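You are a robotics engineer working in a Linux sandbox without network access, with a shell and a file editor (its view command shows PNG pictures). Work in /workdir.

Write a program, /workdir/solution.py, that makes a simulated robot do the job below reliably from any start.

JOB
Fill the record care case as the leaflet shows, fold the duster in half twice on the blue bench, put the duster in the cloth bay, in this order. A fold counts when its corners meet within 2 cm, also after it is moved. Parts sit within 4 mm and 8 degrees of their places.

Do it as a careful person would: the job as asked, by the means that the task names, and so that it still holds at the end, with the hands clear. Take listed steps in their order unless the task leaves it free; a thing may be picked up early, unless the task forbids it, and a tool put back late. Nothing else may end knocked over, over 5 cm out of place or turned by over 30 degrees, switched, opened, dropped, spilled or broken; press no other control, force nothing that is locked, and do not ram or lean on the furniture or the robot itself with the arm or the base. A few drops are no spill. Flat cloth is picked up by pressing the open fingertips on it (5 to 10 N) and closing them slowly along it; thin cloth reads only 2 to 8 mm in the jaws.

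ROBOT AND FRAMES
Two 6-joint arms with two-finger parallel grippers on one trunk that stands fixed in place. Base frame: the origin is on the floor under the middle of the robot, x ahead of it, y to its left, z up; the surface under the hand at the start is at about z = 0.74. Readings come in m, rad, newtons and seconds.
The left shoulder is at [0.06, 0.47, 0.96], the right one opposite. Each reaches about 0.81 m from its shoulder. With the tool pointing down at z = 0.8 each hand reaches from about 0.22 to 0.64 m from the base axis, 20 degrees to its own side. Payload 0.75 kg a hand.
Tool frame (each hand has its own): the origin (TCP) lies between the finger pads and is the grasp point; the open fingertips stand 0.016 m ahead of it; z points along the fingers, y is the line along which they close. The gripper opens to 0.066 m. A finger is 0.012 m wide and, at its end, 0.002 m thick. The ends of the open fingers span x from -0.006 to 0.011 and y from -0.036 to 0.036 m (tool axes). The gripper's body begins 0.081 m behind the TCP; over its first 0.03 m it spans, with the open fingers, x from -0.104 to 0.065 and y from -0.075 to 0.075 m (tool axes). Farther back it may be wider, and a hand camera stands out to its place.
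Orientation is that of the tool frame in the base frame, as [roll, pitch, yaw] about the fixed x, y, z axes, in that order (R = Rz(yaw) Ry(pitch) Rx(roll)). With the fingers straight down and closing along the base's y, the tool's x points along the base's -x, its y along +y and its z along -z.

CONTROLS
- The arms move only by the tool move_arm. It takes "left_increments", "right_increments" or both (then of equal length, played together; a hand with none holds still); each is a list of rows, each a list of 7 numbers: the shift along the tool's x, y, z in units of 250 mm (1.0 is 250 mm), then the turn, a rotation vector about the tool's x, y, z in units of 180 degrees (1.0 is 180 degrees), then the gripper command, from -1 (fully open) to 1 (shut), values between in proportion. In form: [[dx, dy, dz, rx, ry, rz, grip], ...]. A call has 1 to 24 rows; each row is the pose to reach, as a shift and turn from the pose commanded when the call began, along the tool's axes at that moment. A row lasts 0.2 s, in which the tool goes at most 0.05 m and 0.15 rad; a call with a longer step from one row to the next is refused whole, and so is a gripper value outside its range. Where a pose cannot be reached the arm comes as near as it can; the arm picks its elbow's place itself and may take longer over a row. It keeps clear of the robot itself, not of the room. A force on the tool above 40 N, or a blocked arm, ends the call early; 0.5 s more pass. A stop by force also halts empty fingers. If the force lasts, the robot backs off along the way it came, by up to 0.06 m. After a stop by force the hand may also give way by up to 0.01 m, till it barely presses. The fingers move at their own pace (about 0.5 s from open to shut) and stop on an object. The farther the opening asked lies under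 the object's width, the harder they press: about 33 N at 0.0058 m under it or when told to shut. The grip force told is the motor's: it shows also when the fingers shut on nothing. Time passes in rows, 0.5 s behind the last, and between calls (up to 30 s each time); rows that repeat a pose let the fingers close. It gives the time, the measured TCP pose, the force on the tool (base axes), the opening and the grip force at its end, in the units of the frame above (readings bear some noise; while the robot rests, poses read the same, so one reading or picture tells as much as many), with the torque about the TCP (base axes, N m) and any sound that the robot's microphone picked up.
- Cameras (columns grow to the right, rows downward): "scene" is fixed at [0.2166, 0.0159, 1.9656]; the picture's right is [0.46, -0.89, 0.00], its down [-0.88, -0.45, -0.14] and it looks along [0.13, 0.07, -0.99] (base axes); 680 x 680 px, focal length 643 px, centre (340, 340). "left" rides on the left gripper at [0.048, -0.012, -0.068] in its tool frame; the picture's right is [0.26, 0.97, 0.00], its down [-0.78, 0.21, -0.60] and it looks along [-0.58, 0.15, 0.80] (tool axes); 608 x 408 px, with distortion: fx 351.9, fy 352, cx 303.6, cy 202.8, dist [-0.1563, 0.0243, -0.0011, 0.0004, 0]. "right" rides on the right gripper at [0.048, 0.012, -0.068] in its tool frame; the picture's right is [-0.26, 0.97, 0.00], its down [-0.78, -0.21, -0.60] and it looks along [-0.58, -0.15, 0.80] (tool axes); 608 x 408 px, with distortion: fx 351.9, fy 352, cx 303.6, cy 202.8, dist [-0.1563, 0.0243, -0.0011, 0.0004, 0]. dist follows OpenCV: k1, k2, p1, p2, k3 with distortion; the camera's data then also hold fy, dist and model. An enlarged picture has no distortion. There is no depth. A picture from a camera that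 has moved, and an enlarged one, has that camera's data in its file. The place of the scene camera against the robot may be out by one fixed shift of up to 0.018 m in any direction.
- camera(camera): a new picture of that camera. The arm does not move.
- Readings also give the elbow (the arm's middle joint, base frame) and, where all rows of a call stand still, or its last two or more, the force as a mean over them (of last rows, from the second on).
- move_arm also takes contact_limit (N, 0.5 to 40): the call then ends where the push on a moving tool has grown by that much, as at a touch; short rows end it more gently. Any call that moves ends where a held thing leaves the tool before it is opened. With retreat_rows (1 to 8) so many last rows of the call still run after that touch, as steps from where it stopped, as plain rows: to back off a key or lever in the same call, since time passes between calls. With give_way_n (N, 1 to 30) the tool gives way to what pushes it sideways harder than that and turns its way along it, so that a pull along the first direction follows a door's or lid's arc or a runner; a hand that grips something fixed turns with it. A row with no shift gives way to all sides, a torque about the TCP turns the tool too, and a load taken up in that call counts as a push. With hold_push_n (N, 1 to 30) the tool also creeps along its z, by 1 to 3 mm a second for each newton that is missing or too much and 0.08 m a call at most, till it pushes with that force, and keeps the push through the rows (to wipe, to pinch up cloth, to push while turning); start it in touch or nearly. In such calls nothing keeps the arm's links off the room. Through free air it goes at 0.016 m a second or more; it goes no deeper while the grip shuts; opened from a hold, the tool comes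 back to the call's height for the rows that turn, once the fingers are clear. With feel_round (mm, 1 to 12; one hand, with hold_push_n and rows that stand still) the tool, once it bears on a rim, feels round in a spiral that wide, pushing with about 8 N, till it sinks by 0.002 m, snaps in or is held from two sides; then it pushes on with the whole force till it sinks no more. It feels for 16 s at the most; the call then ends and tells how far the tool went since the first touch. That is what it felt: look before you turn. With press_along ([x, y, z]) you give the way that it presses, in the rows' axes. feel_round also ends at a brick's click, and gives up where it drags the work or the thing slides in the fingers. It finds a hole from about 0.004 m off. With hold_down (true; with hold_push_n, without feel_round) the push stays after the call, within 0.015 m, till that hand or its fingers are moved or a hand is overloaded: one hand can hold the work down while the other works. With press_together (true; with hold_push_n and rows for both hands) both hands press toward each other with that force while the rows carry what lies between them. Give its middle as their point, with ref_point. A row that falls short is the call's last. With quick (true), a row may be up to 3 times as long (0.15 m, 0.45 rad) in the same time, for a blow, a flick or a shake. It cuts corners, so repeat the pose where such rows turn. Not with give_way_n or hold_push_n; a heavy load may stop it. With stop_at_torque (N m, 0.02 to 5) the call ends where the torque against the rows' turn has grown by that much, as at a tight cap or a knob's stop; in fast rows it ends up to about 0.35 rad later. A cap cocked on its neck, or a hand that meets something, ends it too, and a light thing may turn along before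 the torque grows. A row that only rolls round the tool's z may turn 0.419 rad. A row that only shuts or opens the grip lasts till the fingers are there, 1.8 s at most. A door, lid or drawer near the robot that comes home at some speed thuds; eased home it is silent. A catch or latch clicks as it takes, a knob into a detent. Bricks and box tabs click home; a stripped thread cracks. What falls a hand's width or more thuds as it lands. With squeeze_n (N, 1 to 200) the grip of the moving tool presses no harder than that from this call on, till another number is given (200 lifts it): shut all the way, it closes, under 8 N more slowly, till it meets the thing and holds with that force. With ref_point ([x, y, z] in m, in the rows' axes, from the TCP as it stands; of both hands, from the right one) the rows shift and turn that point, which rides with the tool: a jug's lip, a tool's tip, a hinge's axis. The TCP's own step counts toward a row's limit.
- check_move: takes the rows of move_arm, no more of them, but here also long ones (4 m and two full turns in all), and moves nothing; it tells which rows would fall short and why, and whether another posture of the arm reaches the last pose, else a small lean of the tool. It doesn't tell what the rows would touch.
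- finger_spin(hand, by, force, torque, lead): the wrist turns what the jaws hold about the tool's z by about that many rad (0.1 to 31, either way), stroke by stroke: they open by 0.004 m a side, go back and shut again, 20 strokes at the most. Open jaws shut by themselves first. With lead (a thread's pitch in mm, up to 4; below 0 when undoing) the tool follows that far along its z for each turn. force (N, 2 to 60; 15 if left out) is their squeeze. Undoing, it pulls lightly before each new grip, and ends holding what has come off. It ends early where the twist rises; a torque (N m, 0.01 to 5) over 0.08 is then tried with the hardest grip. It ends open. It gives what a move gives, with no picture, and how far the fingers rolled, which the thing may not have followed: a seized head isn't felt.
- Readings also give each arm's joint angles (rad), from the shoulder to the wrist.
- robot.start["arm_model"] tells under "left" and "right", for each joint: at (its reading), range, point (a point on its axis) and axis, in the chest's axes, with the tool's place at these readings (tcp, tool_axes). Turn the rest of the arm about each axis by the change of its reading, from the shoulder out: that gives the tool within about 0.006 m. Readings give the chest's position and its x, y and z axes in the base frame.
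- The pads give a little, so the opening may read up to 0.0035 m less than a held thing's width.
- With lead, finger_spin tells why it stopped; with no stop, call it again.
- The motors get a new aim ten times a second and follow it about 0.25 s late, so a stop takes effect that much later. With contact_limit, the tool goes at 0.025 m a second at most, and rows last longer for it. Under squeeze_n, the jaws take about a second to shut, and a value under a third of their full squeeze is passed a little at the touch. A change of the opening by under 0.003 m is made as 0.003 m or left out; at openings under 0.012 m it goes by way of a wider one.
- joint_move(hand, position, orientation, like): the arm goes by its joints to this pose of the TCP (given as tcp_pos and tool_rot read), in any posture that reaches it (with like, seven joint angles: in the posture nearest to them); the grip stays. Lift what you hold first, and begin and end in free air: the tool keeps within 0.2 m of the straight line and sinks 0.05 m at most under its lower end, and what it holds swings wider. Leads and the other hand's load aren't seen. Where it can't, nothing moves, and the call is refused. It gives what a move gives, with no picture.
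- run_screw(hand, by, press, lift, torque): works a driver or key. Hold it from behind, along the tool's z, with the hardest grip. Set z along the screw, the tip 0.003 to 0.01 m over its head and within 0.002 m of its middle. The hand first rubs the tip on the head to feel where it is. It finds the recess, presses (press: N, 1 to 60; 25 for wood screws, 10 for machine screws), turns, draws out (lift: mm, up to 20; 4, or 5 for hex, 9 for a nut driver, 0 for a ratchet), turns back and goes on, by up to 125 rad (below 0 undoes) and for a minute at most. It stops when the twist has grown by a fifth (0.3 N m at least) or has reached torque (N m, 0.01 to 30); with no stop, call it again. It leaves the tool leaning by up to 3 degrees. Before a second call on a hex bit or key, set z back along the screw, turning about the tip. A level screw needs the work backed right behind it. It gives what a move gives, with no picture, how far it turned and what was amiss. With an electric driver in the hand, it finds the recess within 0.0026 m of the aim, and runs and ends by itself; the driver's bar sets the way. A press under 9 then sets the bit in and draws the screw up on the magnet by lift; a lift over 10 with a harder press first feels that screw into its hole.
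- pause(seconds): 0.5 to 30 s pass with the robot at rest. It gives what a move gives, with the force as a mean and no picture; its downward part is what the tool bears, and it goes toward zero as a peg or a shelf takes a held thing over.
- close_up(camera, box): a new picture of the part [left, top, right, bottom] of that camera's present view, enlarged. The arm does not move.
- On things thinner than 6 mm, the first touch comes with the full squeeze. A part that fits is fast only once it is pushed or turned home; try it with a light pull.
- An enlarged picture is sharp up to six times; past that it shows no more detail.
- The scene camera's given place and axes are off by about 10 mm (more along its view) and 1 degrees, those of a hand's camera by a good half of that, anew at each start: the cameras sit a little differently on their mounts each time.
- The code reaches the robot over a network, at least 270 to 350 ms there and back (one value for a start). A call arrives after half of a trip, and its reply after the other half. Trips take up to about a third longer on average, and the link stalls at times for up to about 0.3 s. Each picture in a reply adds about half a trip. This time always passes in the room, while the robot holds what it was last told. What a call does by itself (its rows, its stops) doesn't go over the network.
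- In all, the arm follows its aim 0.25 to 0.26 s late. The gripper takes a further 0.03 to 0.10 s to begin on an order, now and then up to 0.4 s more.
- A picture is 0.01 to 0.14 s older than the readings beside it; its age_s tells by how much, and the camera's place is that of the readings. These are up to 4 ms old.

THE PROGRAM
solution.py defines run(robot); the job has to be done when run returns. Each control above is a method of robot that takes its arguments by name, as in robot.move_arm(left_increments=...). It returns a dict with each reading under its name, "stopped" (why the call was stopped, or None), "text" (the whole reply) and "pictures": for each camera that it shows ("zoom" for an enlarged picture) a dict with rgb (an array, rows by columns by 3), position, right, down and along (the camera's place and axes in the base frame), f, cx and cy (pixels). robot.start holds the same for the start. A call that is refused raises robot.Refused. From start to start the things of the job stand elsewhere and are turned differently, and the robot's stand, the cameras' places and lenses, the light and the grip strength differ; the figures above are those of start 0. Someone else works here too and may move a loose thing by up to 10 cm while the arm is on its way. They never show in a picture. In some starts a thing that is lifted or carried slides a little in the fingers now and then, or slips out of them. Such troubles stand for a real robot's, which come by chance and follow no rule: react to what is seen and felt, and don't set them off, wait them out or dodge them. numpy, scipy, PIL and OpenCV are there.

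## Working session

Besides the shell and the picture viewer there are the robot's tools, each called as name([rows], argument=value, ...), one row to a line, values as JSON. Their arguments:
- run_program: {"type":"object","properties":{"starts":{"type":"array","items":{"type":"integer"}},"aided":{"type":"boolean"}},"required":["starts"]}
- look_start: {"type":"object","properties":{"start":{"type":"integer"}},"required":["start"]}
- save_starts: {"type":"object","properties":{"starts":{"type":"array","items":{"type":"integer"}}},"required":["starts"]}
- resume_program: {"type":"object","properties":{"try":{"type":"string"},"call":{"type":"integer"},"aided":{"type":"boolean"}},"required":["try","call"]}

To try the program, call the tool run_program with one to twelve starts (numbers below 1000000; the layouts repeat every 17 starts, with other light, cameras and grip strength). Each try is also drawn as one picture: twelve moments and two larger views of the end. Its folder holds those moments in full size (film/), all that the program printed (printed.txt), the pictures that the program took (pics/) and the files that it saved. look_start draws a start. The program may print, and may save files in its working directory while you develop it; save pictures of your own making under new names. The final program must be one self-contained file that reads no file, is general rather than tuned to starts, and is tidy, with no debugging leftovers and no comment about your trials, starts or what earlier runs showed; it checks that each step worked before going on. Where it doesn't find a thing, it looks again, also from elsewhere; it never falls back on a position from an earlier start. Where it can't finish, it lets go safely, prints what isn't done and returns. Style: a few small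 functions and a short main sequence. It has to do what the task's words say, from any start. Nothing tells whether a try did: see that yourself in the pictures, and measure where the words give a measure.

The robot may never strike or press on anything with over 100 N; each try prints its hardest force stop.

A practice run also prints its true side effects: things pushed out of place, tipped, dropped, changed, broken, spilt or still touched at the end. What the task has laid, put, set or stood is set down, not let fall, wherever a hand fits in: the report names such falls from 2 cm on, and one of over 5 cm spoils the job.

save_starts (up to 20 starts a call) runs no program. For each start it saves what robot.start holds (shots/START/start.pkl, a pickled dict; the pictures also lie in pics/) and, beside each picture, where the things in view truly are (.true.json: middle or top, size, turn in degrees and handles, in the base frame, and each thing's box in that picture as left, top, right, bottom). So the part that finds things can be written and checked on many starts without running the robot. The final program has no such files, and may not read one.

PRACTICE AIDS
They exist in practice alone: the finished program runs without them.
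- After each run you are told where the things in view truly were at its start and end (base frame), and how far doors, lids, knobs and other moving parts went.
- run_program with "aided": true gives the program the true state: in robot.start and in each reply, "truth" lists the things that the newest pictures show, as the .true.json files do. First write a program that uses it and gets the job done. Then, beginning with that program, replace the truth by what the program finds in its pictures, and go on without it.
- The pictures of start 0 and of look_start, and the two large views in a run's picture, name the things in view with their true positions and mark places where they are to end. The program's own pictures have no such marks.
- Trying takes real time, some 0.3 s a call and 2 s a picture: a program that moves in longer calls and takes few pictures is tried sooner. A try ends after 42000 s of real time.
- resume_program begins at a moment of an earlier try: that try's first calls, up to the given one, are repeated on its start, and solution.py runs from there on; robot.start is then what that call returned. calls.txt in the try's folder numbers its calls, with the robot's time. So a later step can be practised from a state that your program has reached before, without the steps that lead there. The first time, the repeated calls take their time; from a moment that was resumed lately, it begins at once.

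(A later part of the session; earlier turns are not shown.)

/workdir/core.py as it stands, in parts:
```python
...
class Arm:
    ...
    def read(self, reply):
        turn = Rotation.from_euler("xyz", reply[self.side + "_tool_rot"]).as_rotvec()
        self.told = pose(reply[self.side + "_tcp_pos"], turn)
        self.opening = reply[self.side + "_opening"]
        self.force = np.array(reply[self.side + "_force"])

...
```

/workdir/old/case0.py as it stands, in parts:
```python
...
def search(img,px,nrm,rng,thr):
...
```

```bash
cd /workdir; cat src/40_plan.py; cat runs/169_start217/notes.txt | cut -c1-220 | head -80
```

```text
# ---------------------------------------------------------------- planning a move

EASE = 0.003  # how far each finger opens to let go
PAD = np.array([0.0025, 0, 0.016])  # between the fingertips
BODY = np.vstack([  # the undersides of the rail, the motor and the camera, in the tool frame
    grid(np.linspace(-0.03, 0.034, 7), np.linspace(-0.075, 0.075, 15), [-0.065]),
    grid(np.linspace(-0.105, -0.04, 7), np.linspace(-0.075, 0.075, 15), [-0.081]),
    grid([-0.105, 0.065], np.linspace(-0.075, 0.075, 15), [-0.081, -0.11]),
    grid([0.045, 0.056, 0.067], np.linspace(-0.025, 0.025, 5), [-0.066])])


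@cache
def hand_points(opening):
    """Points all over the gripper, in the tool frame."""
    points = [BODY]
    for share in np.linspace(0, 1, 11) ** 1.3:
        half = np.array([0.0085 + 0.0215 * share, 0.0015 + 0.0125 * share])
        ring = np.vstack([outline(half, 0, 0.007)[0], grid((-1, 1), (-1, 1)) * half]) + (PAD[0], opening / 2 + half[1])
        points += [lift(ring * (1, side), PAD[2] - 0.061 * share) for side in (-1, 1)]
    return np.vstack(points)


def hand_room(scene, T, opening, part):
    """How far the gripper at T stays from everything but this part."""
    points = apply(T, hand_points(round(opening, 3)))
    return min(scene.clearance(points, [part]), points[:len(BODY), 2].min() - BENCH - FLOOR)


def crowding(room):
    return np.inf if room < 0.0015 else 60 * max(0.009 - room, 0) + 2 * max(0.03 - room, 0)


def strain(arm, T):
    """How awkward it is for the arm to work at T and above it."""
    if not (arm.reaches(T) and arm.reaches(raised(T, 0.05))):
        return np.inf
    q = arm.joints(T)
    return 0.1 * q[3] ** 2 + 0.02 * q[5] ** 2 + max(0.95 - q[2], 0) + max(0.7 - q[2], 0) + max(0.6 - q[4], 0)


def effort(arm, T, part):
    """How hard it is for the shoulder to lift the part at T."""
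    torque = moments(arm.joints(T) + arm.errors[:6], part.load)[1]
    return np.inf if torque > 11.2 else max(torque - 10.2, 0)


Grasp = namedtuple("Grasp", "cost arm T opening held")  # held: the part in the tool frame once the jaws are shut
Move = namedtuple("Move", "cost part grasp goal put")  # put: the step that takes it to its goal


def lying(place):
    return place[2, 2] < 0.7


def grasp_pose(part, place, yaw, tilt, along, low):
    """Tool pose with the fingertips no nearer than low to the part's foot, and clear of what it lies on."""
    touch = part.width / 2 - 0.007 if lying(place) else min(0.008, (part.band[1] - low) / 2)
    height = low + touch * np.cos(tilt) + 0.0085 * abs(np.sin(tilt))
    return place @ tool((along, 0, height), yaw, tilt) @ pose((0, 0, touch) - PAD)


def grasps(scene, arms, part, direct, lifting=True):
    """The ways to take a part where it is, the best first. As they shut, the jaws turn it by the skew.

    The tilt counts from the part's own axis, so that one which lies is taken from its top end if that can be done.
    """
    place, found = scene.places[part], []
    alongs = (0, -0.014, 0.014, -0.027, 0.027) if part.long else (0,)
    skews = (0,) if part.round else (0, -0.15, 0.15) if direct else (0, -0.15, 0.15, -0.3, 0.3, -0.45, 0.45)
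    gaps = (0.009, 0.0055, EASE) if scene.astray(part) else (0.009, 0.0055)
    tilts = np.arange(0, 0.5 if direct else 2.4 if lying(place) else 0.92, 0.06)
    low = part.band[0] if direct or part.band[0] > 0.015 or scene.astray(part) else part.band[0] - 0.005
    for arm, turn, along, skew, sign in product(arms, range(part.symmetry), alongs, skews, (1, -1)[:1 + lying(place)]):
        yaw, known = 2 * np.pi * turn / part.symmetry, len(found)
        for tilt in sign * tilts:
            T = grasp_pose(part, place, yaw + skew, tilt, along, low)
            if T[2, 2] > -0.55 or abs(T[2, 1]) > 0.25 or len(found) >= known + 6:
                continue
            cost = strain(arm, T) + abs(tilt) + 1.2 * abs(skew) + 10 * abs(along) + (effort(arm, T, part) if lifting else 0)
            cost += 0.3 * sum(np.linalg.norm(twist(inv(T) @ other) / np.repeat([0.015, 0.4], 3)) < 1 for other in scene.failed)
            for gap in gaps if cost < np.inf else ():
                opening = min(part.width / np.cos(skew) + 0.035 * abs(np.tan(skew)) + 2 * gap, OPEN)
                room = hand_room(scene, T, opening, part)
                if room > min(gap / 2, 0.003):
                    held = inv(grasp_pose(part, place, yaw, tilt, along, low)) @ place
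                    found.append(Grasp(cost + crowding(room) + 40 * (0.009 - gap) + 2 * abs(T[2, 1]), arm, T, opening, held))
    return sorted(found, key=lambda grasp: grasp.cost)


def best_move(scene, part, options, goals, limit, put):
    """The best grasp and pose to set the part down at, below a limit of cost; goals are pairs of cost and pose."""
    best = Move(limit, part, None, None, put)
    for grasp, (cost, goal) in product(options[:40], goals):
        cost += grasp.cost
        if cost < best.cost and np.linalg.norm(goal[:2, 3] - grasp.arm.foot[:2, 3]) < 0.76:
            T = goal @ inv(grasp.held)
            cost += strain(grasp.arm, T) + effort(grasp.arm, T, part)
            cost += crowding(hand_room(scene, T, part.width + 2 * EASE, part)) if cost < best.cost else 0
            best = Move(cost, part, grasp, goal, put) if cost < best.cost else best
    return best


def best_drag(scene, arms, part):
    """The best way to slide a part that is too heavy to lift where it stands toward the arm."""
    place, best = scene.places[part], Move(-0.008, part, None, None, drag)
    body = apply(place, part.mesh[:, ::3].reshape(-1, 3))
    for grasp, angle in product(grasps(scene, arms, part, False, False)[:24], np.arange(-1.2, 1.21, 0.15)):
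        inward = np.r_[grasp.arm.foot[:2, 3] - place[:2, 3], 0]
        awkward = 0.005 * grasp.cost + 0.02 * max(1 - grasp.arm.joints(grasp.T)[2], 0)
        for length in np.arange(0.01, 0.2, 0.01):
            shift = pose(apply(flat(0, 0, 0, angle), length * unit(inward)))
            room = min(hand_room(scene, shift @ grasp.T, part.width + 2 * EASE, part), scene.clearance(apply(shift, body), [part]) - 0.004)
            if room < 0.006 or not grasp.arm.reaches(shift @ grasp.T):
                break
            awkward = max(awkward, 0.012 - room)
            cost = awkward + 0.05 * length + max(np.linalg.norm(inward - shift[:3, 3]), 0.56) - np.linalg.norm(inward)
            best = Move(cost, part, grasp, shift @ place, drag) if cost < best.cost else best
    return best


def turned(place, count):
    return [place @ flat(0, 0, 0, 2 * np.pi * k / count) for k in range(count)]


def resting_places(scene, arms, part):
    """Free places in the bay and on the bench, cheapest where the arm next to the pockets can take the part well.

    One that lies can also be laid down again, with its top toward that arm.
    """
    shoulder = min((arm.foot[:3, 3] for arm in arms), key=lambda s: np.linalg.norm(s - scene.pocket(part)[:3, 3]))
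    bay = apply(scene.case, lift(grid(*[np.linspace(-0.054, 0.054, 5)] * 2) + BAY[0], FLOOR))
    place, goals = scene.places[part], []
    in_bay = within(BAY, apply(inv(scene.case), place[:3, 3])) > 0 and not scene.astray(part)
    for spot in scene.bare if in_bay else np.vstack([bay, scene.bare]):
        room = scene.clearance(spot[None] + (0, 0, 0.005), [part]) - part.size
        far, way = (np.linalg.norm((spot - point)[:2]) for point in (shoulder, place[:3, 3]))
        if room > 0.012 and way > 0.04 and 0.33 < far < 0.65:
            cost = 8 * max(0.05 - room, 0) + 6 * max(far - 0.54, 0) + way + 0.3 * (spot[2] > BENCH)
            goals += [(cost, T) for T in turned(pose(spot), 18)]
            if lying(place) and room > 0.09:
                stance = pose(spot, (0, 0, bearing(spot - shoulder) - np.pi / 2))
                goals += [(cost + 3 + abs(yaw), stance @ flat(0, 0, 0, yaw) @ next(part.stances(False))) for yaw in (0, -0.5, 0.5)]
    return sorted(goals, key=lambda goal: goal[0])


def in_the_way(scene, arms, part):
    """The loose part that stands most in the way: of the best grasp on this one, or else in the bay."""
    alone = copy(scene)
    alone.places = {other: T for other, T in scene.places.items() if other is part or scene.seated(other)}
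    options, others = grasps(alone, arms, part, False, False), set(scene.places) - set(alone.places)
    if not (options and others):
        raise Unfinished("the %s is out of reach" % part.name)
    needed = apply(scene.case, [(*BAY[0], RIM)]) if grasps(scene, arms, part, False) else apply(options[0].T, hand_points(OPEN))
    return min(others, key=lambda other: other.distance(apply(inv(scene.places[other]), needed)).min())


def plan_move(scene, arms, part):
    """The next move: the part to its pocket, else to a better place, else one that is in its way to another place."""
    pockets = [(0, T) for T in turned(scene.pocket(part), part.symmetry)]
    direct = best_move(scene, part, grasps(scene, arms, part, True), pockets, np.inf, insert)
    for _ in range(3):
        if direct.cost < 1.0:
            return direct
        moves = [best_drag(scene, arms, part)] if part.load > 2 and support(scene.case, scene.places[part][:3, 3]) == BENCH else []
        moves += [best_move(scene, part, grasps(scene, arms, part, False), resting_places(scene, arms, part), direct.cost - 0.5, set_down), direct]
        for move in moves:
            if move.grasp:
                return move
        part = in_the_way(scene, arms, part)
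    raise Unfinished("there is no room for the hand at the %s" % part.name)
[47 114] case [ 0.3955 -0.1376  0.74  ] 0.005107473151733985
[48 114] SURVEY [] case [ 395.5 -137.6] 0.3
[48 114] PLAN bl insert right cost 0.19 tilt 0.0 at [ 535.3 -257.2] to [ 396.3 -295.6  746. ] q [ 28.  26. 115.  -7.  38. -61.]
[50 122]  see_part [ 0.4  0.5 -0.1] m 1.55 TRUE-ERR [0.7, 0.1, -0.0]
[51 125]   lower [0.3 0.1 0.8] z 47.4 F [ 0.6 -0.3 -2. ]
[52 128]   lower [-2.5 -1.1 -2.4] z 26.6 F [ 1.6  0.4 -1.8]
[53 131]   lower [-1.  -0.9 -0.7] z 28.3 F [-4.6 -1.9 -0.8]
[54 133]   jaws 0 26.3
[56 139]  held [-0.2  0.2  0.1] tilt 0.9 m 1.47 open 0.0263 TRUE-ERR [-0.0, -0.0, 0.3] prior [-0.0, -0.4, 0.1]
[56 139]  case [-0.  -0.1  0.2] tilt 0.1 share 0.95
[57 142]   lower [-0.4 -0.6 -0.5] z 50.3 F [-2.6 -2.  -3.3]
[58 145]   lower [ 1.   0.5 -0.1] z 50.7 F [ 2.5  1.4 -1.2]
[59 148]   lower [-0.6 -0.1  0.5] z 51.3 F [-4.1 -2.  -3.2]
[60 151]   lower [0.5 0.1 1. ] z 42.4 F [-4.6 -0.8 -0.7]
[61 153]   lower [0.7 0.1 2.2] z 36.9 F [ 1.2 -0.7  1.4]
[61 153] SINK True
[63 157]   jaws 34.0 33.6
[64 159]   move [ 0.5 -0.6  1.1] z 73.1 F [ 0.  -1.  -0.4]
[65 159]  case [4.3 0.3 0.2] tilt 0.1 share 0.93
[65 159] SEATED bl True m 1.69 [-0.8  0.1 -0.1] perch 1.69 [-0.8 -0.1  0.1] 0.5
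[68 167] SURVEY [('bl', [-0.0, 0.0])] case [ 398.6 -137.3] 0.9
[68 167] PLAN sa insert right cost 0.13 tilt 0.0 at [ 549.4 -173. ] to [ 400.3 -246.3  746. ] q [ 34.  30. 108.  -7.  41. -56.]
[71 175]  see_part [-0.2  0.6  1.1] m 1.58 TRUE-ERR [-0.6, 0.3, 0.9]
[72 178]   lower [0.5 0.7 3.3] z 50.2 F [-14.1  -8.8  -0.8]
[73 180]   lower [-0.7 -0.9 -1.8] z 45.1 F [ 5.4  4.  -0.7]
[74 183]   lower [-0.  -0.  -0.7] z 25.8 F [ 9.6  4.9 -1.2]
[75 185]   jaws 0 36.7
[76 188] REPLY move_arm stopped in row 8 (right hand): the held thing left the tool; the commanded pose is now the measured one
[76 188] RETRY sa Retry('stopped in row 8 (right hand): the held thing left the tool; the commanded pose is now the measured one open 0.0 ['insert', 'travel', 'follow']
[78 192]   jaws 44.0 43.7
[79 194]   move [-1.3 -1.  -4.2] z 123.2 F [-8.  -6.  -3.2]
[87 218] INSPECT sa [ 545.4 -211.2  754.9] (4.0, -176.0) m 1.68 was [ 545.1 -211.4  753.8] (0.0, -78.0) true [ 544.  -211.4  754. ]
[87 218] SURVEY [('bl', [-0.0, 0.0])] case [ 398.5 -137.2] 0.9
[87 218] PLAN sa insert right cost 0.08 tilt 3.5 at [ 546.2 -211.1] to [ 400.3 -246.2  746. ] q [ 34.  30. 108.  -7.  41. -56.]
[89 224] RETRY sa Retry('the single adapter is not where it was') open 0.0557 ['take', 'g', 'see_part']
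[91 229]   jaws 44.0 43.7
[92 231]   move [ 0.2 -0.7  1.8] z 102.5 F [4.7 2.8 0.3]
[95 238] SURVEY [('bl', [-0.0, 0.0])] case [ 398.5 -137.2] 0.9
[95 238] PLAN sa insert right cost 0.05 tilt 0.0 at [ 590.4 -286.4] to [ 400.3 -246.2  746. ] q [ 34.  30. 108.  -7.  41. -56.]
[97 245]  see_part [-0.   0.6  1.4] m 1.51 TRUE-ERR [0.0, -0.2, 1.2]
[98 248]   lower [-0.9 -0.6 -0.7] z 46.1 F [-8.1 -2.5 -1.6]
[99 251]   lower [-0.  -0.1  0.5] z 27.0 F [-2.  -0.9 -1.5]
[100 253]   jaws 0 36.4
[101 256] REPLY move_arm stopped in row 6 (right hand): the held thing left the tool; the commanded pose is now the measured one
[101 256] RETRY sa Retry('stopped in row 6 (right hand): the held thing left the tool; the commanded pose is now the measured one open 0.0 ['insert', 'travel', 'follow']
[103 259]   jaws 44.0 43.7
[104 261]   move [-0.3  0.1 -4.2] z 124.2 F [-3.  -0.7 -1.5]
[111 284] INSPECT sa [ 597.3 -292.6  755.8] (6.0, -172.0) m 1.65 was [ 596.  -293.   753.8] (0.0, -84.0) true [ 594.9 -293.5  754. ]
[111 284] SURVEY [('bl', [-0.0, 0.0])] case [ 398.5 -137.2] 0.9
[111 284] PLAN sa insert right cost 0.08 tilt 6.3 at [ 598.8 -292.4] to [ 400.3 -246.2  746. ] q [ 34.  30. 108.  -7.  41. -56.]
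[113 289]  see_part [ 0.5  0.6 -0.9] m 1.28 TRUE-ERR [1.6, 0.5, 0.9]
[114 292]   lower [-0.5 -0.3  0.4] z 51.3 F [ 6.7  2.1 -0.4]
[115 296]   lower [0.  0.3 0.1] z 28.8 F [-3.4 -0.4 -1.8]
[116 297]   jaws 0 36.7
[117 302] REPLY move_arm stopped in row 14 (right hand): the held thing left the tool; the commanded pose is now the measured one
[117 302] RETRY sa Retry('stopped in row 14 (right hand): the held thing left the tool; the commanded pose is now the measured on open 0.0 ['insert', 'travel', 'follow']
[119 305]   jaws 44.0 43.7
[120 308]   move [-1.2 -0.3 -3.4] z 126.3 F [ 0.   0.2 -0.8]
[127 333] INSPECT sa [ 634.5 -218.3  757. ] (48.0, 75.0) m 0.98 was [ 631.7 -221.9  763.2] (56.0, 72.0) true [ 643.  -208.6  758. ]
[127 333] SURVEY [('bl', [-0.0, 0.0])] case [ 398.5 -137.2] 0.9
[127 333] PLAN sfb set_down right cost 0.89 tilt 17.2 at [ 612.  -200.7] to [ 584.  -301.2  740. ] q [ 17.  43.  84.   0.  36. -17.]
[130 341]  see_part [0.4 0.5 0.2] m 1.48 TRUE-ERR [0.4, 0.5, 0.2]
[131 345]   lower [0.3 0.1 2.2] z 77.8 F [10.5  7.4  0.1]
[132 350]   lower [-0.4  0.8 -0.1] z 36.5 F [14.7  8.8 -1.6]
[133 352]   jaws 0 22.4
[136 359]  held [-0.3  0.8  2.3] tilt 0.4 m 1.14 open 0.0224 TRUE-ERR [0.4, -0.2, 1.1] prior [0.4, -1.1, -1.3]
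[137 363]   lower [ 0.5 -0.8  1.8] z 36.3 F [ 5.1  1.2 -2.3]
[139 366]   jaws 30.0 30.5
[140 369]   move [ 1.3 -0.2  1.5] z 72.8 F [10.7  2.7 -0.6]
[153 413] INSPECT sa [ 645.3 -203.3  763.1] (43.0, 78.0) m 1.09 was [ 645.8 -205.1  761.7] (38.0, 82.0) true [ 643.  -208.6  758. ]
[153 413] SURVEY [('bl', [-0.0, 0.0])] case [ 398.5 -137.2] 0.9
[153 413] Traceback (most recent call last):
  File "solution.py", line 1801, in run
    step(scene, arms)
    ~~~~^^^^^^^^^^^^^
  File "solution.py", line 1347, in pack
    move, held, lost = plan_move(scene, arms, waiting[0]), None, None
                       ~~~~~~~~~^^^^^^^^^^^^^^^^^^^^^^^^^
  File "solution.py", line 1876, in g
    r=f(*a,**k)
```

```bash
cd /workdir && cat src/25_parts.py src/35_scene.py
```

```text
# ---------------------------------------------------------------- the parts

PAINTS = {  # against the bench, in logarithms: red over green, blue over green, brightness
    "green": (-0.44, -0.75, -0.5), "lime": (0.06, -1.09, 0.3), "steel": (0.01, 0.0, -0.35), "bevel": (0.15, -0.15, 0.2),
    "satin": (0.15, -0.15, 0.46), "black": (0.16, -0.15, -0.75), "gold": (0.41, -1.2, -0.3), "bronze": (0.24, -0.8, -0.7),
    "white": (0.16, -0.19, 0.25), "red": (1.08, -0.2, -0.26), "velvet": (0.5, -0.13, -0.67), "wood": (0.47, -0.37, -0.42),
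    "amber": (0.55, -0.45, -0.69), "yellow": (0.31, -0.89, -0.3), "orange": (0.76, -0.74, -0.43), "blue": (-0.31, 0.22, -0.17),
    "paper": (0.2, -0.27, 0.6),
}


class Part:
    """A rectangle of half size core, grown by a radius that changes with height.

    The profile runs from the foot to the top as (radius, height, paint up to there), in mm like core.
    The fingers hold it between the two heights of band; load is its weight in newtons.
    """

    def __init__(self, name, core, band, profile, load=0.3):
        self.name, self.core, self.band, self.load = name, np.array(core) / 1000, np.array(band) / 1000, load
        steps = np.array([(0, 0)] + [p[:2] for p in profile]) / 1000
        self.radii, self.heights = steps[:, 0], steps[:, 1] + 1e-7 * np.arange(len(steps))
        self.height, self.round = self.heights[-1], not self.core.any()
        self.long = core[0] > core[1]
        self.middle = np.array([0, 0, self.height / 2])
        self.symmetry = 24 if self.round else 4 if core[0] == core[1] else 2
        self.width = 2 * (self.core[1] + self.radius(self.band[1] - 0.003))
        self.size = np.hypot(*self.core) + self.radii.max()
        rings, paints = [steps[0]], []
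        for start, end, (_, _, paint) in zip(steps, steps[1:], profile):
            count = int(np.linalg.norm(end - start) / 0.003) + 1
            rings += list(np.linspace(start, end, count + 1)[1:])
            paints += [paint] * count
        turns = (np.arange(48 if self.round else 16) + 0.5) * np.pi / (24 if self.round else 8)
        slants = np.c_[np.cos(turns), np.sin(turns)]
        sides, across = outline(self.core, 0, 0.003)
        points, normals = np.vstack([sides, np.sign(slants) * self.core]), np.vstack([across, slants])
        order = np.argsort(np.arctan2(*(points + 0.001 * normals).T[::-1]))
        points, normals = points[order], normals[order]
        self.mesh = np.array([lift(points + r * (normals if r >= 0 else points / self.core[1]), z) for r, z in rings])
        self.paints = np.array(paints)

    def sunk(self):
        """What shows of it in its pocket."""
        shown, first = copy(self), np.argmax(self.mesh[:, 0, 2] >= DEPTH)
        shown.mesh, shown.paints = self.mesh[first:], self.paints[first:]
        return shown

    def radius(self, z):
        return np.interp(z, self.heights, self.radii)

    def distance(self, points):
        """About how far points lie outside of it."""
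        z = points[..., 2]
        radius = self.radius(np.clip(z, 0.001, self.height - 0.001))
        return np.maximum(outside(self.core, radius, points), np.maximum(-z, z - self.height))

    def unhidden(self, points, eye):
        rays = points[:, None] + unit(eye - points)[:, None] * np.geomspace(0.0012, 0.08, 14)[:, None]
        inside = (outside(self.core, self.radius(rays[..., 2]), rays) < -0.0003) & (rays[..., 2] < self.height - 0.0003)
        return ~(inside & (rays[..., 2] > 0)).any(1)

    def faces(self, eye):
        """For each face of the mesh, the area that it shows to the eye; below zero where it faces away."""
        beside = np.roll(self.mesh, -1, 1)
        normals = np.cross(beside[1:] - self.mesh[:-1], self.mesh[1:] - beside[:-1]) / 2
        return (unit(eye - self.mesh[:-1]) * normals).sum(-1)

    def edges(self, eye):
        """Its outline and the borders between its paints, as far as the eye sees them."""
        mesh, front = self.mesh, self.faces(eye) > -1e-10
        level = (front[1:] != front[:-1]) | (front[1:] & (self.paints[1:] != self.paints[:-1])[:, None])
        upright = front != np.roll(front, 1, 1)
        start = np.vstack([mesh[1:-1][level], mesh[:-1][upright]])
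        end = np.vstack([np.roll(mesh, -1, 1)[1:-1][level], mesh[1:][upright]])
        seen = self.unhidden((start + end) / 2, eye) & (np.linalg.norm(end - start, axis=1) > 0.0005)
        return (start + end)[seen] / 2, unit(end - start)[seen]

    def spots(self, eye, count):
        """Points spread evenly over what the eye sees of it, and their paints."""
        middles = ((self.mesh[:-1] + np.roll(self.mesh, -1, 1)[1:]) / 2).reshape(-1, 3)
        area = np.cumsum(np.maximum(self.faces(eye).ravel(), 0) * self.unhidden(middles, eye))
        chosen = np.searchsorted(area, (np.arange(count) + 0.5) / count * area[-1])
        return middles[chosen], self.paints[chosen // self.mesh.shape[1]]

    def halo(self, eye):
        """Points that the eye sees just beside it."""
        turns, points = np.linspace(0, 2 * np.pi, 16, endpoint=False), self.mesh.reshape(-1, 3)
        aside = np.c_[np.cos(turns), np.sin(turns)] @ np.linalg.svd([eye - self.middle])[2][1:]
        return points[(points @ aside.T).argmax(0)] + 0.004 * aside

    def stances(self, upright):
        """The ways it can stand, or else lie or lean, on a level surface, with its middle over the origin."""
        tips = [(0, 0, 0)] if upright else [(tip, 0, 0) for tip in (np.pi / 2, 0.55, 1.1, 2, np.pi)] + [(0, 0.4, 0)] * self.long
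        for tip in tips:
            T = pose(turn=tip) @ pose(-self.middle)
            T = raised(T, -apply(T, self.mesh)[..., 2].min())
            span = 2 * np.pi if abs(T[2, 2]) < 0.99 else 2 * np.pi / self.symmetry
            yield from (flat(0, 0, 0, yaw) @ T for yaw in np.arange(0, span, np.pi / 12))


PARTS = [  # in the order of the leaflet
    Part("bubble level", (0, 0), (13, 25), [
        (14, 0, "green"), (14, 25, "green"), (13, 26, "green"), (11, 26.1, "green"), (0, 26.2, "lime")]),
    Part("single adapter", (0, 0), (10.5, 20), [
        (19, 0, "steel"), (19, 20.3, "steel"), (11, 27.6, "bevel"), (3.6, 27.6, "satin"), (0, 27.6, "black")]),
    Part("record weight", (0, 0), (29, 44), [
        (24.9, 0, "bronze"), (24.9, 20.4, "bronze"), (23.6, 21.6, "gold"), (11, 24.2, "gold"), (11, 35.3, "gold"),
        (13.2, 35.3, "gold"), (14, 36.1, "gold"), (14, 42.8, "gold"), (12.8, 44, "gold"), (0, 44, "gold")], load=4.6),
    Part("spare stylus pod", (13.5, 13.5), (13, 30), [
        (0.7, 0, "white"), (1.5, 0.8, "white"), (1.5, 19.8, "white"), (1.2, 20.6, "red"), (1.2, 30.9, "red"),
        (0.3, 31.8, "red"), (-13, 31.8, "red")]),
    Part("record brush", (42, 12), (13, 26), [
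        (3.4, 0, "velvet"), (4.2, 0.8, "velvet"), (4.2, 5.5, "velvet"), (3, 7.5, "velvet"), (4, 10.3, "wood"),
        (4, 25.6, "wood"), (2.9, 28.5, "wood"), (0, 29.6, "wood"), (-11.5, 29.6, "wood")]),
    Part("stylus fluid bottle", (0, 0), (18, 36), [
        (12, 0, "amber"), (12, 15.4, "amber"), (12, 34, "yellow"), (12, 36.1, "amber"), (7.9, 44.8, "amber"),
        (7.9, 61.1, "black"), (7.1, 61.9, "black"), (0, 61.9, "black")]),
    Part("stylus brush", (0, 0), (13, 30), [
        (9, 0, "orange"), (9, 29.6, "orange"), (6, 35.6, "orange"), (5, 35.6, "orange"), (5, 41.7, "black"),
        (4.3, 42.4, "black"), (0, 42.4, "black")]),
    Part("wash bottle", (0, 0), (42, 65), [
        (17, 0, "blue"), (17, 18.7, "blue"), (17, 55.7, "white"), (17, 65.3, "blue"), (9.5, 74.5, "blue"),
        (8.5, 79.4, "blue"), (9.6, 79.4, "white"), (9.6, 94.8, "white"), (8.6, 95.8, "white"), (0, 95.8, "white")]),
]


def resemblance(view, part, T, shifts=np.zeros((1, 3))):
    """How well the view shows the part's paints, and others beside them, for each shift of T."""
    eye = apply(inv(T), view.T[:3, 3])
    spots, paints = part.spots(eye, 80)
    pixels = view.project(apply(T, np.vstack([spots, part.halo(eye)])) + shifts[:, None])
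    tints, seen = view.tints(pixels), view.shows(pixels)
    own = likeness(tints[:, :80], np.array([PAINTS[paint] for paint in paints])) * seen[:, :80]
    beside = np.max([likeness(tints[:, 80:], PAINTS[paint]) for paint in set(part.paints) - {"steel", "black"}], axis=0)
    return own.sum(1) / np.maximum(seen[:, :80].sum(1), 40) - 0.5 * beside.mean(1)


def likeness(tints, paint):
    spread = (0.1, 0.18, 0.45) + np.abs(paint) * (0.14, 0.14, 0)
    return 1 / (1 + (((tints - paint) / spread) ** 2).sum(-1) ** 2)


def support(case, point):
    """Height of what a part would stand on at this point."""
    local = apply(inv(case), point)
    if outside(CASE, 0, local) > 0:
        return BENCH
    return BENCH + (FLOOR if max(within(shape, local) for shape in (BAY, *POCKETS.values())) > 0 else FOAM)


def search_part(view, part, case, free, upright):
    """Poses at which the view resembles the part, on the free bench or in the case, the best first."""
    cell, found = 0.004, []
    xs, ys = case[0, 3] + np.arange(-0.25, 0.5, cell), case[1, 3] + np.arange(-0.5, 0.6, cell)
    points = lift(grid(xs, ys), BENCH + part.height / 2)
    pixels = view.project(points).reshape(len(xs), len(ys), 2)
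    tints = view.tints(pixels)
    paint = np.max([likeness(tints, PAINTS[paint]) for paint in set(part.paints) - {"steel", "black", "white"}], axis=0)
    paint, blur = paint * view.shows(pixels), part.width / cell / 3
    peaks = (cv2.GaussianBlur(paint, (0, 0), blur) - cv2.GaussianBlur(paint, (0, 0), 3 * blur)).ravel() * free(points)
    shifts = lift(grid(*[np.arange(-1, 1.01, 0.125) * (0.012 + part.height / 4)] * 2), 0)
    for _ in range(8 if upright else 4):
        point = points[peaks.argmax()]
        peaks[np.linalg.norm(points - point, axis=1) < 0.03] = -1
        for stance in part.stances(upright):
            T = flat(point[0], point[1], support(case, point)) @ stance
            scores = resemblance(view, part, T, shifts) * free(point + shifts)
            found.append((scores.max(), pose(shifts[scores.argmax()]) @ T))
    return [T for score, T in sorted(found, key=lambda pair: -pair[0])[:6] if score > 0.25]


def fit_part(view, part, T, shift, tilt=1e-5, rise=1e-5, further=()):
    """Refine a part's pose, known to within shift, tilt and rise, in this and further views; also gives how sure that is."""
    span = shift * view.focal[0] / np.linalg.norm(apply(T, part.middle) - view.T[:3, 3])
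    spread = np.array([shift, shift, rise, tilt, tilt, 0.2])
    level = pose(apply(T, part.middle))
    posed = inv(level) @ T

    def edges(eye):
        points, tangents = part.edges(apply(inv(posed), eye))
        return apply(posed, points), tangents @ posed[:3, :3].T

    if part.round and abs(T[2, 2]) > 0.7:
        spread[5] = 1e-5
    level, share, _ = align([view, *further], edges, level, spread, np.geomspace(np.clip(1.5 * span, 4, 40), 2, 7))
    return level @ posed, share + np.mean([resemblance(each, part, level @ posed) for each in (view, *further)])


# ---------------------------------------------------------------- what stands where

SURE, LIKELY = 1.1, 0.85  # least match for a part to count as seen: anywhere, and where it is expected
UPRIGHT = np.cos(np.radians(8))


def hide(view, points, hidden=1):
    """Mark what lies in and just round these points' outline as not seen, or as seen."""
    pixels = np.clip(view.project(points.reshape(-1, 3)), -3000, 3000).astype(np.int32)
    hull = cv2.convexHull(pixels)
    cv2.fillConvexPoly(view.hidden, hull, hidden)
    cv2.polylines(view.hidden, [hull], True, hidden, 5 if hidden else 13)


def without(view, places):
    """A copy of the view in which these parts are blanked out."""
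    other = copy(view)
    other.hidden = view.hidden.copy()
    for part, T in places.items():
        hide(other, apply(T, part.mesh))
    return other


def shows_bench(view, points):
    """Whether the view shows the bare bench at a table of points."""
    pixels = view.project(points)
    return (np.abs(view.tints(pixels)) < (0.08, 0.08, 0.4)).all(-1) & view.shows(pixels)


def blue_map(view, xs, ys):
    return shows_bench(view, lift(grid(xs, ys), BENCH).reshape(len(xs), len(ys), 3)).astype(np.uint8)


def bench_edge(view, case):
    """How far ahead of the robot the bench begins."""
    xs = np.arange(0.1, 0.5, 0.002)
    blue = cv2.morphologyEx(blue_map(view, xs, case[1, 3] + np.arange(-0.2, 0.7, 0.004)), cv2.MORPH_OPEN, np.ones((7, 5)))
    return np.quantile(xs[blue.argmax(0)][blue.any(0)], 0.7)


class Scene:
    """The case, the parts and the leaflet, as the fixed camera shows them once it is levelled on the case."""

    def __init__(self, robot):
        self.robot, self.places = robot, {}
        self.failed = []  # grasps that have come to nothing
        self.whole = self.latest = View(robot.camera(camera="scene")["pictures"]["scene"])
        guess = match_case(self.whole, (0.45, -0.1), 0.45, np.radians(np.arange(-180, 180, 4)))
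        view = self.zoom(guess[:3, 3], 0.23)
        seen, share, _ = fit_case(view, guess, sigma=(0.02, 0.02, 0.02, 0.02, 0.02, 0.1))
        if share < 0.6:
            raise Unfinished("the case was not found")
        self.case = flat(seen[0, 3], seen[1, 3], BENCH, heading(seen))
        self.whole.T = self.case @ inv(seen) @ view.T
        self.edge = bench_edge(self.whole, self.case)

    def zoom(self, point, half):
        """An enlarged picture of what lies within half of a point."""
        size = np.array(self.whole.rgb.shape[1::-1])
        reach = min(half * self.whole.focal[0] / np.linalg.norm(point - self.whole.T[:3, 3]), size.min() / 2 - 2)
        middle = np.clip(self.whole.project(np.asarray(point)), reach, size - reach)
        box = np.r_[middle - reach, middle + reach].round().astype(int).tolist()
        view = View(self.robot.close_up(camera="scene", box=box)["pictures"]["zoom"])
        view.T = self.whole.T
        return view

    def pocket(self, part):
        return self.case @ flat(*POCKETS[part.name][0], FLOOR, np.pi / 2)

    def seated(self, part):
        if part not in self.places:
            return False
        off = inv(self.pocket(part)) @ self.places[part]
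        return np.linalg.norm(off[:3, 3]) < 0.0035 and off[2, 2] > UPRIGHT and (part.round or np.cos(part.symmetry * heading(off)) > 0.85)

    def astray(self, part):
        """Whether it has toppled, or rests on the foam or on a wall of the case."""
        T = inv(self.case) @ self.places[part]
        free = max(outside(CASE, 0, T[:3, 3]), within(BAY, T[:3, 3])) > part.width / 2 - 0.003
        return not self.seated(part) and not (free and T[2, 2] > UPRIGHT)

    def find_case(self, view):
        """Follow the case if it has been moved, with the parts in it."""
        planar, before = (0.01, 0.01, 1e-5, 1e-5, 1e-5, 0.05), self.case
        case, share, _ = fit_case(without(view, self.places), before, planar, (6, 4, 2.5, 1.5))
        if share < 0.6:
            guess = match_case(view, before[:2, 3], 0.16, heading(before) + np.radians(np.arange(-60, 61, 3)))
            case, share, _ = fit_case(view, guess, planar)
        if share < 0.4:
            raise Unfinished("the case was not found")
        self.case = case
        for part, T in self.places.items():
            if support(before, T[:3, 3]) > BENCH:
                self.places[part] = case @ inv(before) @ T

    def find_leaflet(self, view):
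        """The outline of the leaflet on the bench: the largest patch of paper beyond the case."""
        cell, self.leaflet = 0.004, None
        xs, ys = np.arange(0.3, 1.0, cell), self.case[1, 3] + np.arange(-0.6, 0.6, cell)
        points = lift(grid(xs, ys), BENCH)
        pixels = view.project(points).reshape(len(xs), len(ys), 2)
        tints = view.tints(pixels)
        paper = (tints[..., 2] > 0.25) & (np.abs(tints[..., :2] - (0.2, -0.25)) < (0.1, 0.15)).all(-1) & view.shows(pixels)
        paper &= (outside(CASE, 0.04, apply(inv(self.case), points)) > 0).reshape(paper.shape)
        paper = cv2.morphologyEx(paper.astype(np.uint8), cv2.MORPH_CLOSE, np.ones((3, 3)))
        cv2.drawContours(paper, cv2.findContours(paper, cv2.RETR_EXTERNAL, cv2.CHAIN_APPROX_NONE)[0], -1, 1, -1)
        paper = cv2.morphologyEx(paper, cv2.MORPH_OPEN, cv2.getStructuringElement(cv2.MORPH_ELLIPSE, (13, 13)))
        patches = cv2.findContours(paper, cv2.RETR_EXTERNAL, cv2.CHAIN_APPROX_NONE)[0]
        if patches:
            self.leaflet = ConvexHull(max(patches, key=cv2.contourArea)[:, 0, ::-1] * cell + (xs[0], ys[0])).equations

    def find_bare(self, view):
        """Spots with nothing but blue bench round them."""
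        cell = 0.004
        xs, ys = np.arange(0.2, 0.75, cell), self.case[1, 3] + np.arange(-0.5, 0.5, cell)
        blue = cv2.erode(blue_map(view, xs, ys), np.ones((21, 21)), borderValue=0)
        self.bare = lift(grid(xs[::6], ys[::6]), BENCH)[blue[::6, ::6].ravel() > 0]

    def off_leaflet(self, points):
        return np.ones(len(points)) if self.leaflet is None else (lift(points[:, :2], 1) @ self.leaflet.T).max(1)

    def unblocked(self, view, part, T):
        """The view without the other parts that stand nearer to its camera than this one does at T."""
        def far(place):
            return np.linalg.norm((place - view.T)[:2, 3])

        return without(view, {other: place for other, place in self.places.items() if other is not part and far(place) < far(T)})

    def find_part(self, view, part):
        """Its pose, looked for where it was, then upright elsewhere, then toppled; None if it is not seen."""
        others = {other: T for other, T in self.places.items() if other is not part}

        def free(points):
            gaps = [np.linalg.norm(points[:, :2] - apply(T, other.middle)[:2], axis=1) - 0.015 for other, T in others.items()]
            return np.min(gaps + [self.off_leaflet(points)], axis=0) > 0

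        def fit(T, tilt=1e-5):
            sunk = T[2, 2] > 0.9 and within(TRAY, apply(inv(self.case), T[:3, 3])) > 0 and T[2, 3] < BENCH + FOAM - 0.003
            return fit_part(self.unblocked(view, part, T), part.sunk() if sunk else part, T, 0.001 if sunk else 0.006, tilt)

        if self.seated(part) and fit(self.places[part])[1] > LIKELY:
            return self.places[part]
        fits = [fit(self.places[part])] if part in self.places else []
        for upright, tilt in ((True, 1e-5), (False, 0.15)):
            if not any(match > SURE for _, match in fits):
                fits += [fit(T, tilt) for T in search_part(view, part, self.case, free, upright)]
        T, match = max(fits, key=lambda pair: pair[1], default=(None, 0))
        expected = part in self.places and np.linalg.norm((T - self.places[part])[:3, 3]) < 0.008
        return T if match > (LIKELY if expected else SURE) else None

    def find_parts(self, view, parts):
        """Note where these parts are; gives those that the view does not show."""
        missing = []
        for part in parts:
            T = self.find_part(view, part)
            if T is None:
                missing.append(part)
            else:
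                self.places[part] = T
        return missing

    def clearance(self, points, ignore=()):
        """The least distance from these points to the case's walls, the leaflet and the parts."""
        local = apply(inv(self.case), points)
        walls = np.max([outside(CASE, 0, local), within(TRAY, local), within(BAY, local), local[:, 2] - RIM], axis=0)
        gaps = [walls.min(), (self.off_leaflet(points) + 0.3 * local[:, 2]).min() - 0.008]
        return min(gaps + [part.distance(apply(inv(T), points)).min() for part, T in self.places.items() if part not in ignore])
```

```bash
cd /workdir && cat pk.py | head -40; ls runs/169_start217/pics | tail -30; tail -25 runs/169_start217/notes.txt | cut -c1-200
```

```text
# pk.py cols height run:n,n ... : montage of the pictures of calls n (harness numbering)
import sys
from tools import *
ims=[];lab=[];H=int(sys.argv[2])
for a in sys.argv[3:]:
    r,ns=a.split(':'); d=rd(r)[-1]; D=load(d); allv=[v['n'] for v in D['views']]
    calls=[l['n'] for l in D['log'] if l['call'] in ('camera','close_up')]
    fs=sorted([f for f in glob.glob(d+'/pics/*.png') if not os.path.basename(f).startswith('000')],key=lambda f:int(os.path.basename(f).split('_')[0]))
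    for n in ns.split(','):
        sel=[c for c in calls if int(n.split('-')[0])<=c<=int(n.split('-')[-1])] if '-' in n else [max(c for c in calls if c<=int(n))]
        for c in sel:
            im=cv2.imread(fs[calls.index(c)-len(calls)])[...,::-1]; ims.append(cv2.resize(im,(H*im.shape[1]//im.shape[0],H),interpolation=cv2.INTER_AREA)); lab.append('%s:%d'%(r[:3],c))
mont(ims,int(sys.argv[1]),'v/a.png',labels=lab,scale=1)
106_zoom.json
106_zoom.png
108_right.json
108_right.png
113_right.json
113_right.png
120_zoom.json
120_zoom.png
123_right.json
123_right.png
134_zoom.json
134_zoom.png
137_right.json
137_right.png
142_right.json
142_right.png
153_zoom.json
153_zoom.png
156_right.json
156_right.png
162_right.json
162_right.png
169_right.json
169_right.png
176_zoom.json
176_zoom.png
180_left.json
180_left.png
185_right.json
185_right.png
[131 345]   lower [0.3 0.1 2.2] z 77.8 F [10.5  7.4  0.1]
[132 350]   lower [-0.4  0.8 -0.1] z 36.5 F [14.7  8.8 -1.6]
[133 352]   jaws 0 22.4
[136 359]  held [-0.3  0.8  2.3] tilt 0.4 m 1.14 open 0.0224 TRUE-ERR [0.4, -0.2, 1.1] prior [0.4, -1.1, -1.3]
[137 363]   lower [ 0.5 -0.8  1.8] z 36.3 F [ 5.1  1.2 -2.3]
[139 366]   jaws 30.0 30.5
[140 369]   move [ 1.3 -0.2  1.5] z 72.8 F [10.7  2.7 -0.6]
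[153 413] INSPECT sa [ 645.3 -203.3  763.1] (43.0, 78.0) m 1.09 was [ 645.8 -205.1  761.7] (38.0, 82.0) true [ 643.  -208.6  758. ]
[153 413] SURVEY [('bl', [-0.0, 0.0])] case [ 398.5 -137.2] 0.9
[153 413] Traceback (most recent call last):
  File "solution.py", line 1801, in run
    step(scene, arms)
    ~~~~^^^^^^^^^^^^^
  File "solution.py", line 1347, in pack
    move, held, lost = plan_move(scene, arms, waiting[0]), None, None
                       ~~~~~~~~~^^^^^^^^^^^^^^^^^^^^^^^^^
  File "solution.py", line 1876, in g
    r=f(*a,**k)
  File "solution.py", line 1101, in plan_move
    part = in_the_way(scene, arms, part)
  File "solution.py", line 1084, in in_the_way
    raise Unfinished("the %s is out of reach" % part.name)
<run_path>.Unfinished: the single adapter is out of reach

[153 413] cpu 28.103941178
```

```bash
cd /workdir && python3 - <<'E'
import cv2,numpy as np
d='runs/169_start217/pics/'
ims=[cv2.imread(d+f) for f in ('153_zoom.png','156_right.png','176_zoom.png','185_right.png')]
ims=[cv2.resize(i,(int(450*i.shape[1]/i.shape[0]),450)) for i in ims]
cv2.imwrite('v/a.png',np.vstack([np.hstack(ims[:2]),np.hstack(ims[2:])]))
E
```

```text
(no output)
```

View /workdir/v/a.png

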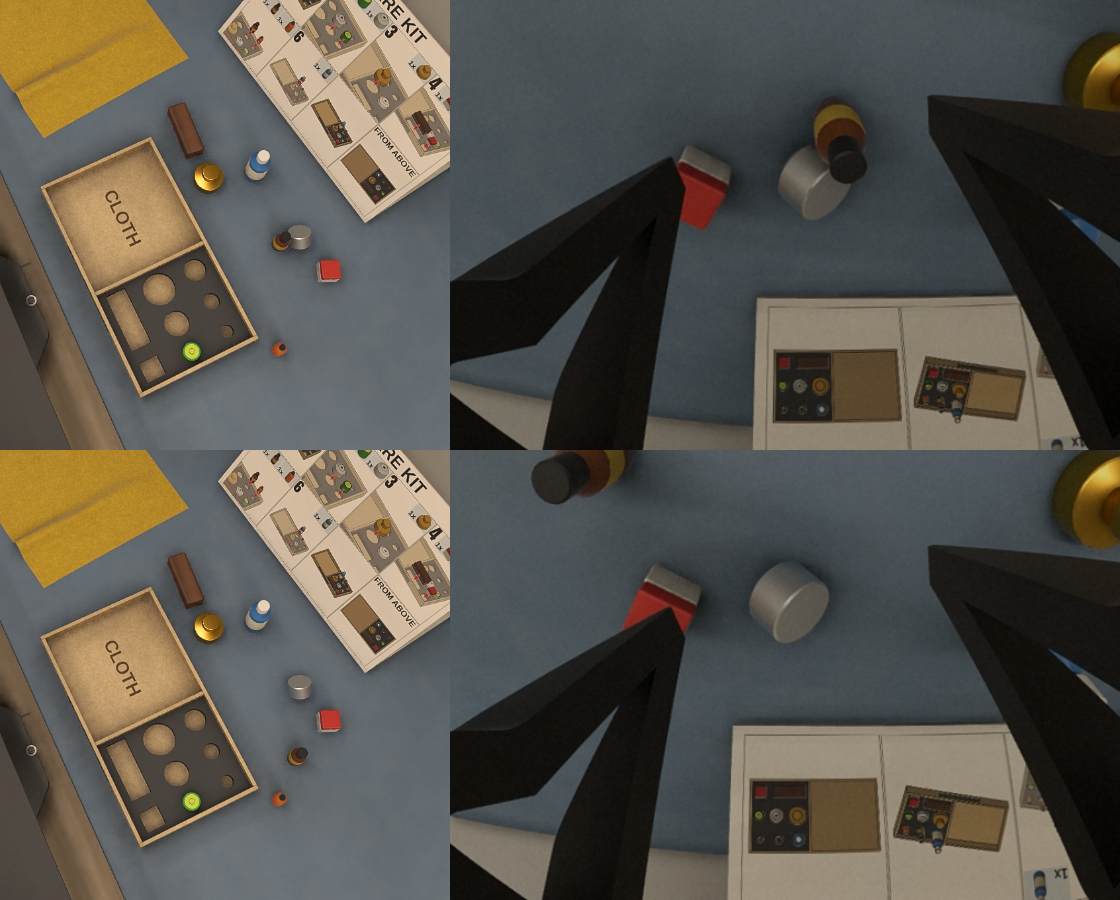

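```bash
cd /workdir && cat > t80.py <<'E'
import glob,re,collections
takes=collections.Counter();left=collections.Counter();slid=collections.defaultdict(list);runs=0;per=[]
for f in sorted(glob.glob('runs/*/notes.txt')):
    r=int(f.split('/')[1].split('_')[0])
    if r in (141,142): continue
    L=open(f).read().split('\n'); cur=None;seq=[]
    if not any(' PLAN ' in l for l in L): continue
    runs+=1
    for l in L:
        m=re.search(r'PLAN (\w+) (\w+) (\w+)',l)
        if m: cur=m.group(1); kind=m.group(2); first=True
        if re.search(r'jaws 0 ',l) and cur and kind!='drag': takes[cur]+=1; seq.append(cur); 
        if 'RETRY' in l and 'left the tool' in l and cur: left[cur]+=1; seq[-1]=seq[-1].upper()+'!'+(re.search(r'row (\d+)',l).group(1))
        m=re.search(r' held \[(.*?)\] tilt (\S+).*prior \[(.*?)\]',l)
        if m and cur and first:
            first=False
            z=float(m.group(3).split(',')[2])
            if abs(z)>3: slid[cur].append(round(z)); seq[-1]+='(%d)'%round(z)
        if 'DUSTER' in l or 'see_duster' in l: cur=None
    if any('!' in s or '(' in s for s in seq): per.append((f.split('/')[1],' '.join(seq)))
print(runs)
for p in takes: print(p,takes[p],left[p],sorted(slid[p]))
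for p in per[-45:]: print(*p)
E
python3 t80.py | cut -c1-200
```

```text
181
bl 190 0 [-7, -7, -7, -6, -6, -6, -6, -6, -4, 3, 4]
sa 187 7 [-3, 4, 5, 5]
rw 185 6 [-6, -5, -4, -4, -4, -3]
wb 254 0 [4, 4, 6, 6, 7, 8, 15, 16, 17, 20]
ssp 191 0 [-3, 4]
rb 402 7 [-20, -4, -3, 4, 4, 4, 4, 4, 4, 4, 4, 4, 5]
sfb 191 0 [-3, 10, 11, 17]
sb 183 0 [3]
032_start0 bl sa rw(-3) ssp rb sfb sb wb wb wb wb wb wb wb wb wb wb wb wb wb wb wb wb wb wb wb(17) wb(15) wb wb(4) wb wb wb wb wb wb wb wb wb
032_start1 bl sa rw ssp rb rb sfb sb wb(16)
034_start5 bl sa rw ssp RB!7 rb rb sfb sb wb
034_start6 bl sa rw ssp rb sfb sb wb wb(6)
091_start0 bl sa(4) rw ssp ssp rb rb sfb sb wb wb
091_start6 bl sa RW!7 rw ssp rb(4) sfb sb wb wb
126_start62 bl sa rw ssp RB!6 rb rb sfb sb wb
127_start67 bl sa rw ssp rb rb(4) sfb sb wb
127_start70 bl sa wb rw ssp rb rb(4) sfb sb wb
127_start76 bl sa rw ssp rb rb sfb(10) sb wb
136_start81 bl sa rw ssp rb rb(4) sfb sb wb wb
136_start84 bl sa rw ssp ssp rb(4) rb sfb sb wb
136_start87 bl sa wb RW!7 rw ssp rb RB!15 rb(-20)
136_start92 bl sa rw ssp rb sfb sb wb(20)
143_start104 bl sa wb rw ssp(-3) rb(-4) rb sfb sb wb(7)
143_start106 bl SA!8 sa rw(-4) ssp rb rb wb sfb sfb sb wb
143_start108 bl sa rw ssp rb sfb(-3) sb wb wb
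143_start109 bl sa rw ssp ssp rb(4) sfb sb wb
143_start114 bl sa rw(-4) ssp rb rb sfb sb wb
144_start116 bl sa rw ssp rb RB!13 rb sfb sb wb wb
144_start117 bl sa rw ssp rb RB!5 rb sfb sb wb
144_start121 bl sa(5) wb rw ssp rb rb sfb sfb sb wb
144_start124 bl(4) sa rw(-6) ssp rb rb sfb sb wb
146_start130 bl SA!6 sa rw ssp rb rb sfb sb wb
146_start134 bl(3) sa rw ssp rb rb sfb sb wb
146_start135 bl sa rw ssp rb rb(4) sfb sb wb
150_start149 bl SA!5 sa rw ssp rb rb sfb sb wb wb(6)
150_start151 bl sa rw ssp rb rb sfb(11) sb wb
150_start153 bl sa RW!13 rw ssp rb rb sfb sb wb wb
150_start155 bl sa(-3) wb rw ssp rb rb sfb sb wb
152_start171 bl sa RW!6 rw ssp rb rb(4) sfb sb wb
152_start173 bl sa rw ssp rb(-3) rb sfb sb wb
152_start176 bl sa rw(-5) ssp rb sfb sb wb wb
153_start180 bl sa rw ssp RB!12
153_start186 bl sa rw ssp RB!9
154_start186 bl SA!16 sa rw ssp rb rb sfb sb wb(8)
154_start192 bl sa(5) rw ssp rb(4) rb sfb sb wb
154_start196 bl sa rw ssp(4) rb rb rb sfb sfb sb wb
156_start204 bl(-4) bl(-6) bl(-7) bl(-6) bl(-7) bl(-7) bl(-6) bl(-6) bl(-6)
169_start157 bl sa rw ssp rb rb wb sfb(17) sfb sb sb sb sb sb sb sb sb sb sb sb sb sb sb(3) sb wb
169_start204 bl sa rw ssp rb rb(5) sfb sb wb(4) wb
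169_start210 bl sa RW!12 rw ssp rb sfb sb wb wb
169_start213 bl sa RW!13 rw(-4) ssp rb rb sfb sfb sb wb
169_start217 bl SA!8 SA!6 SA!14 sfb
```

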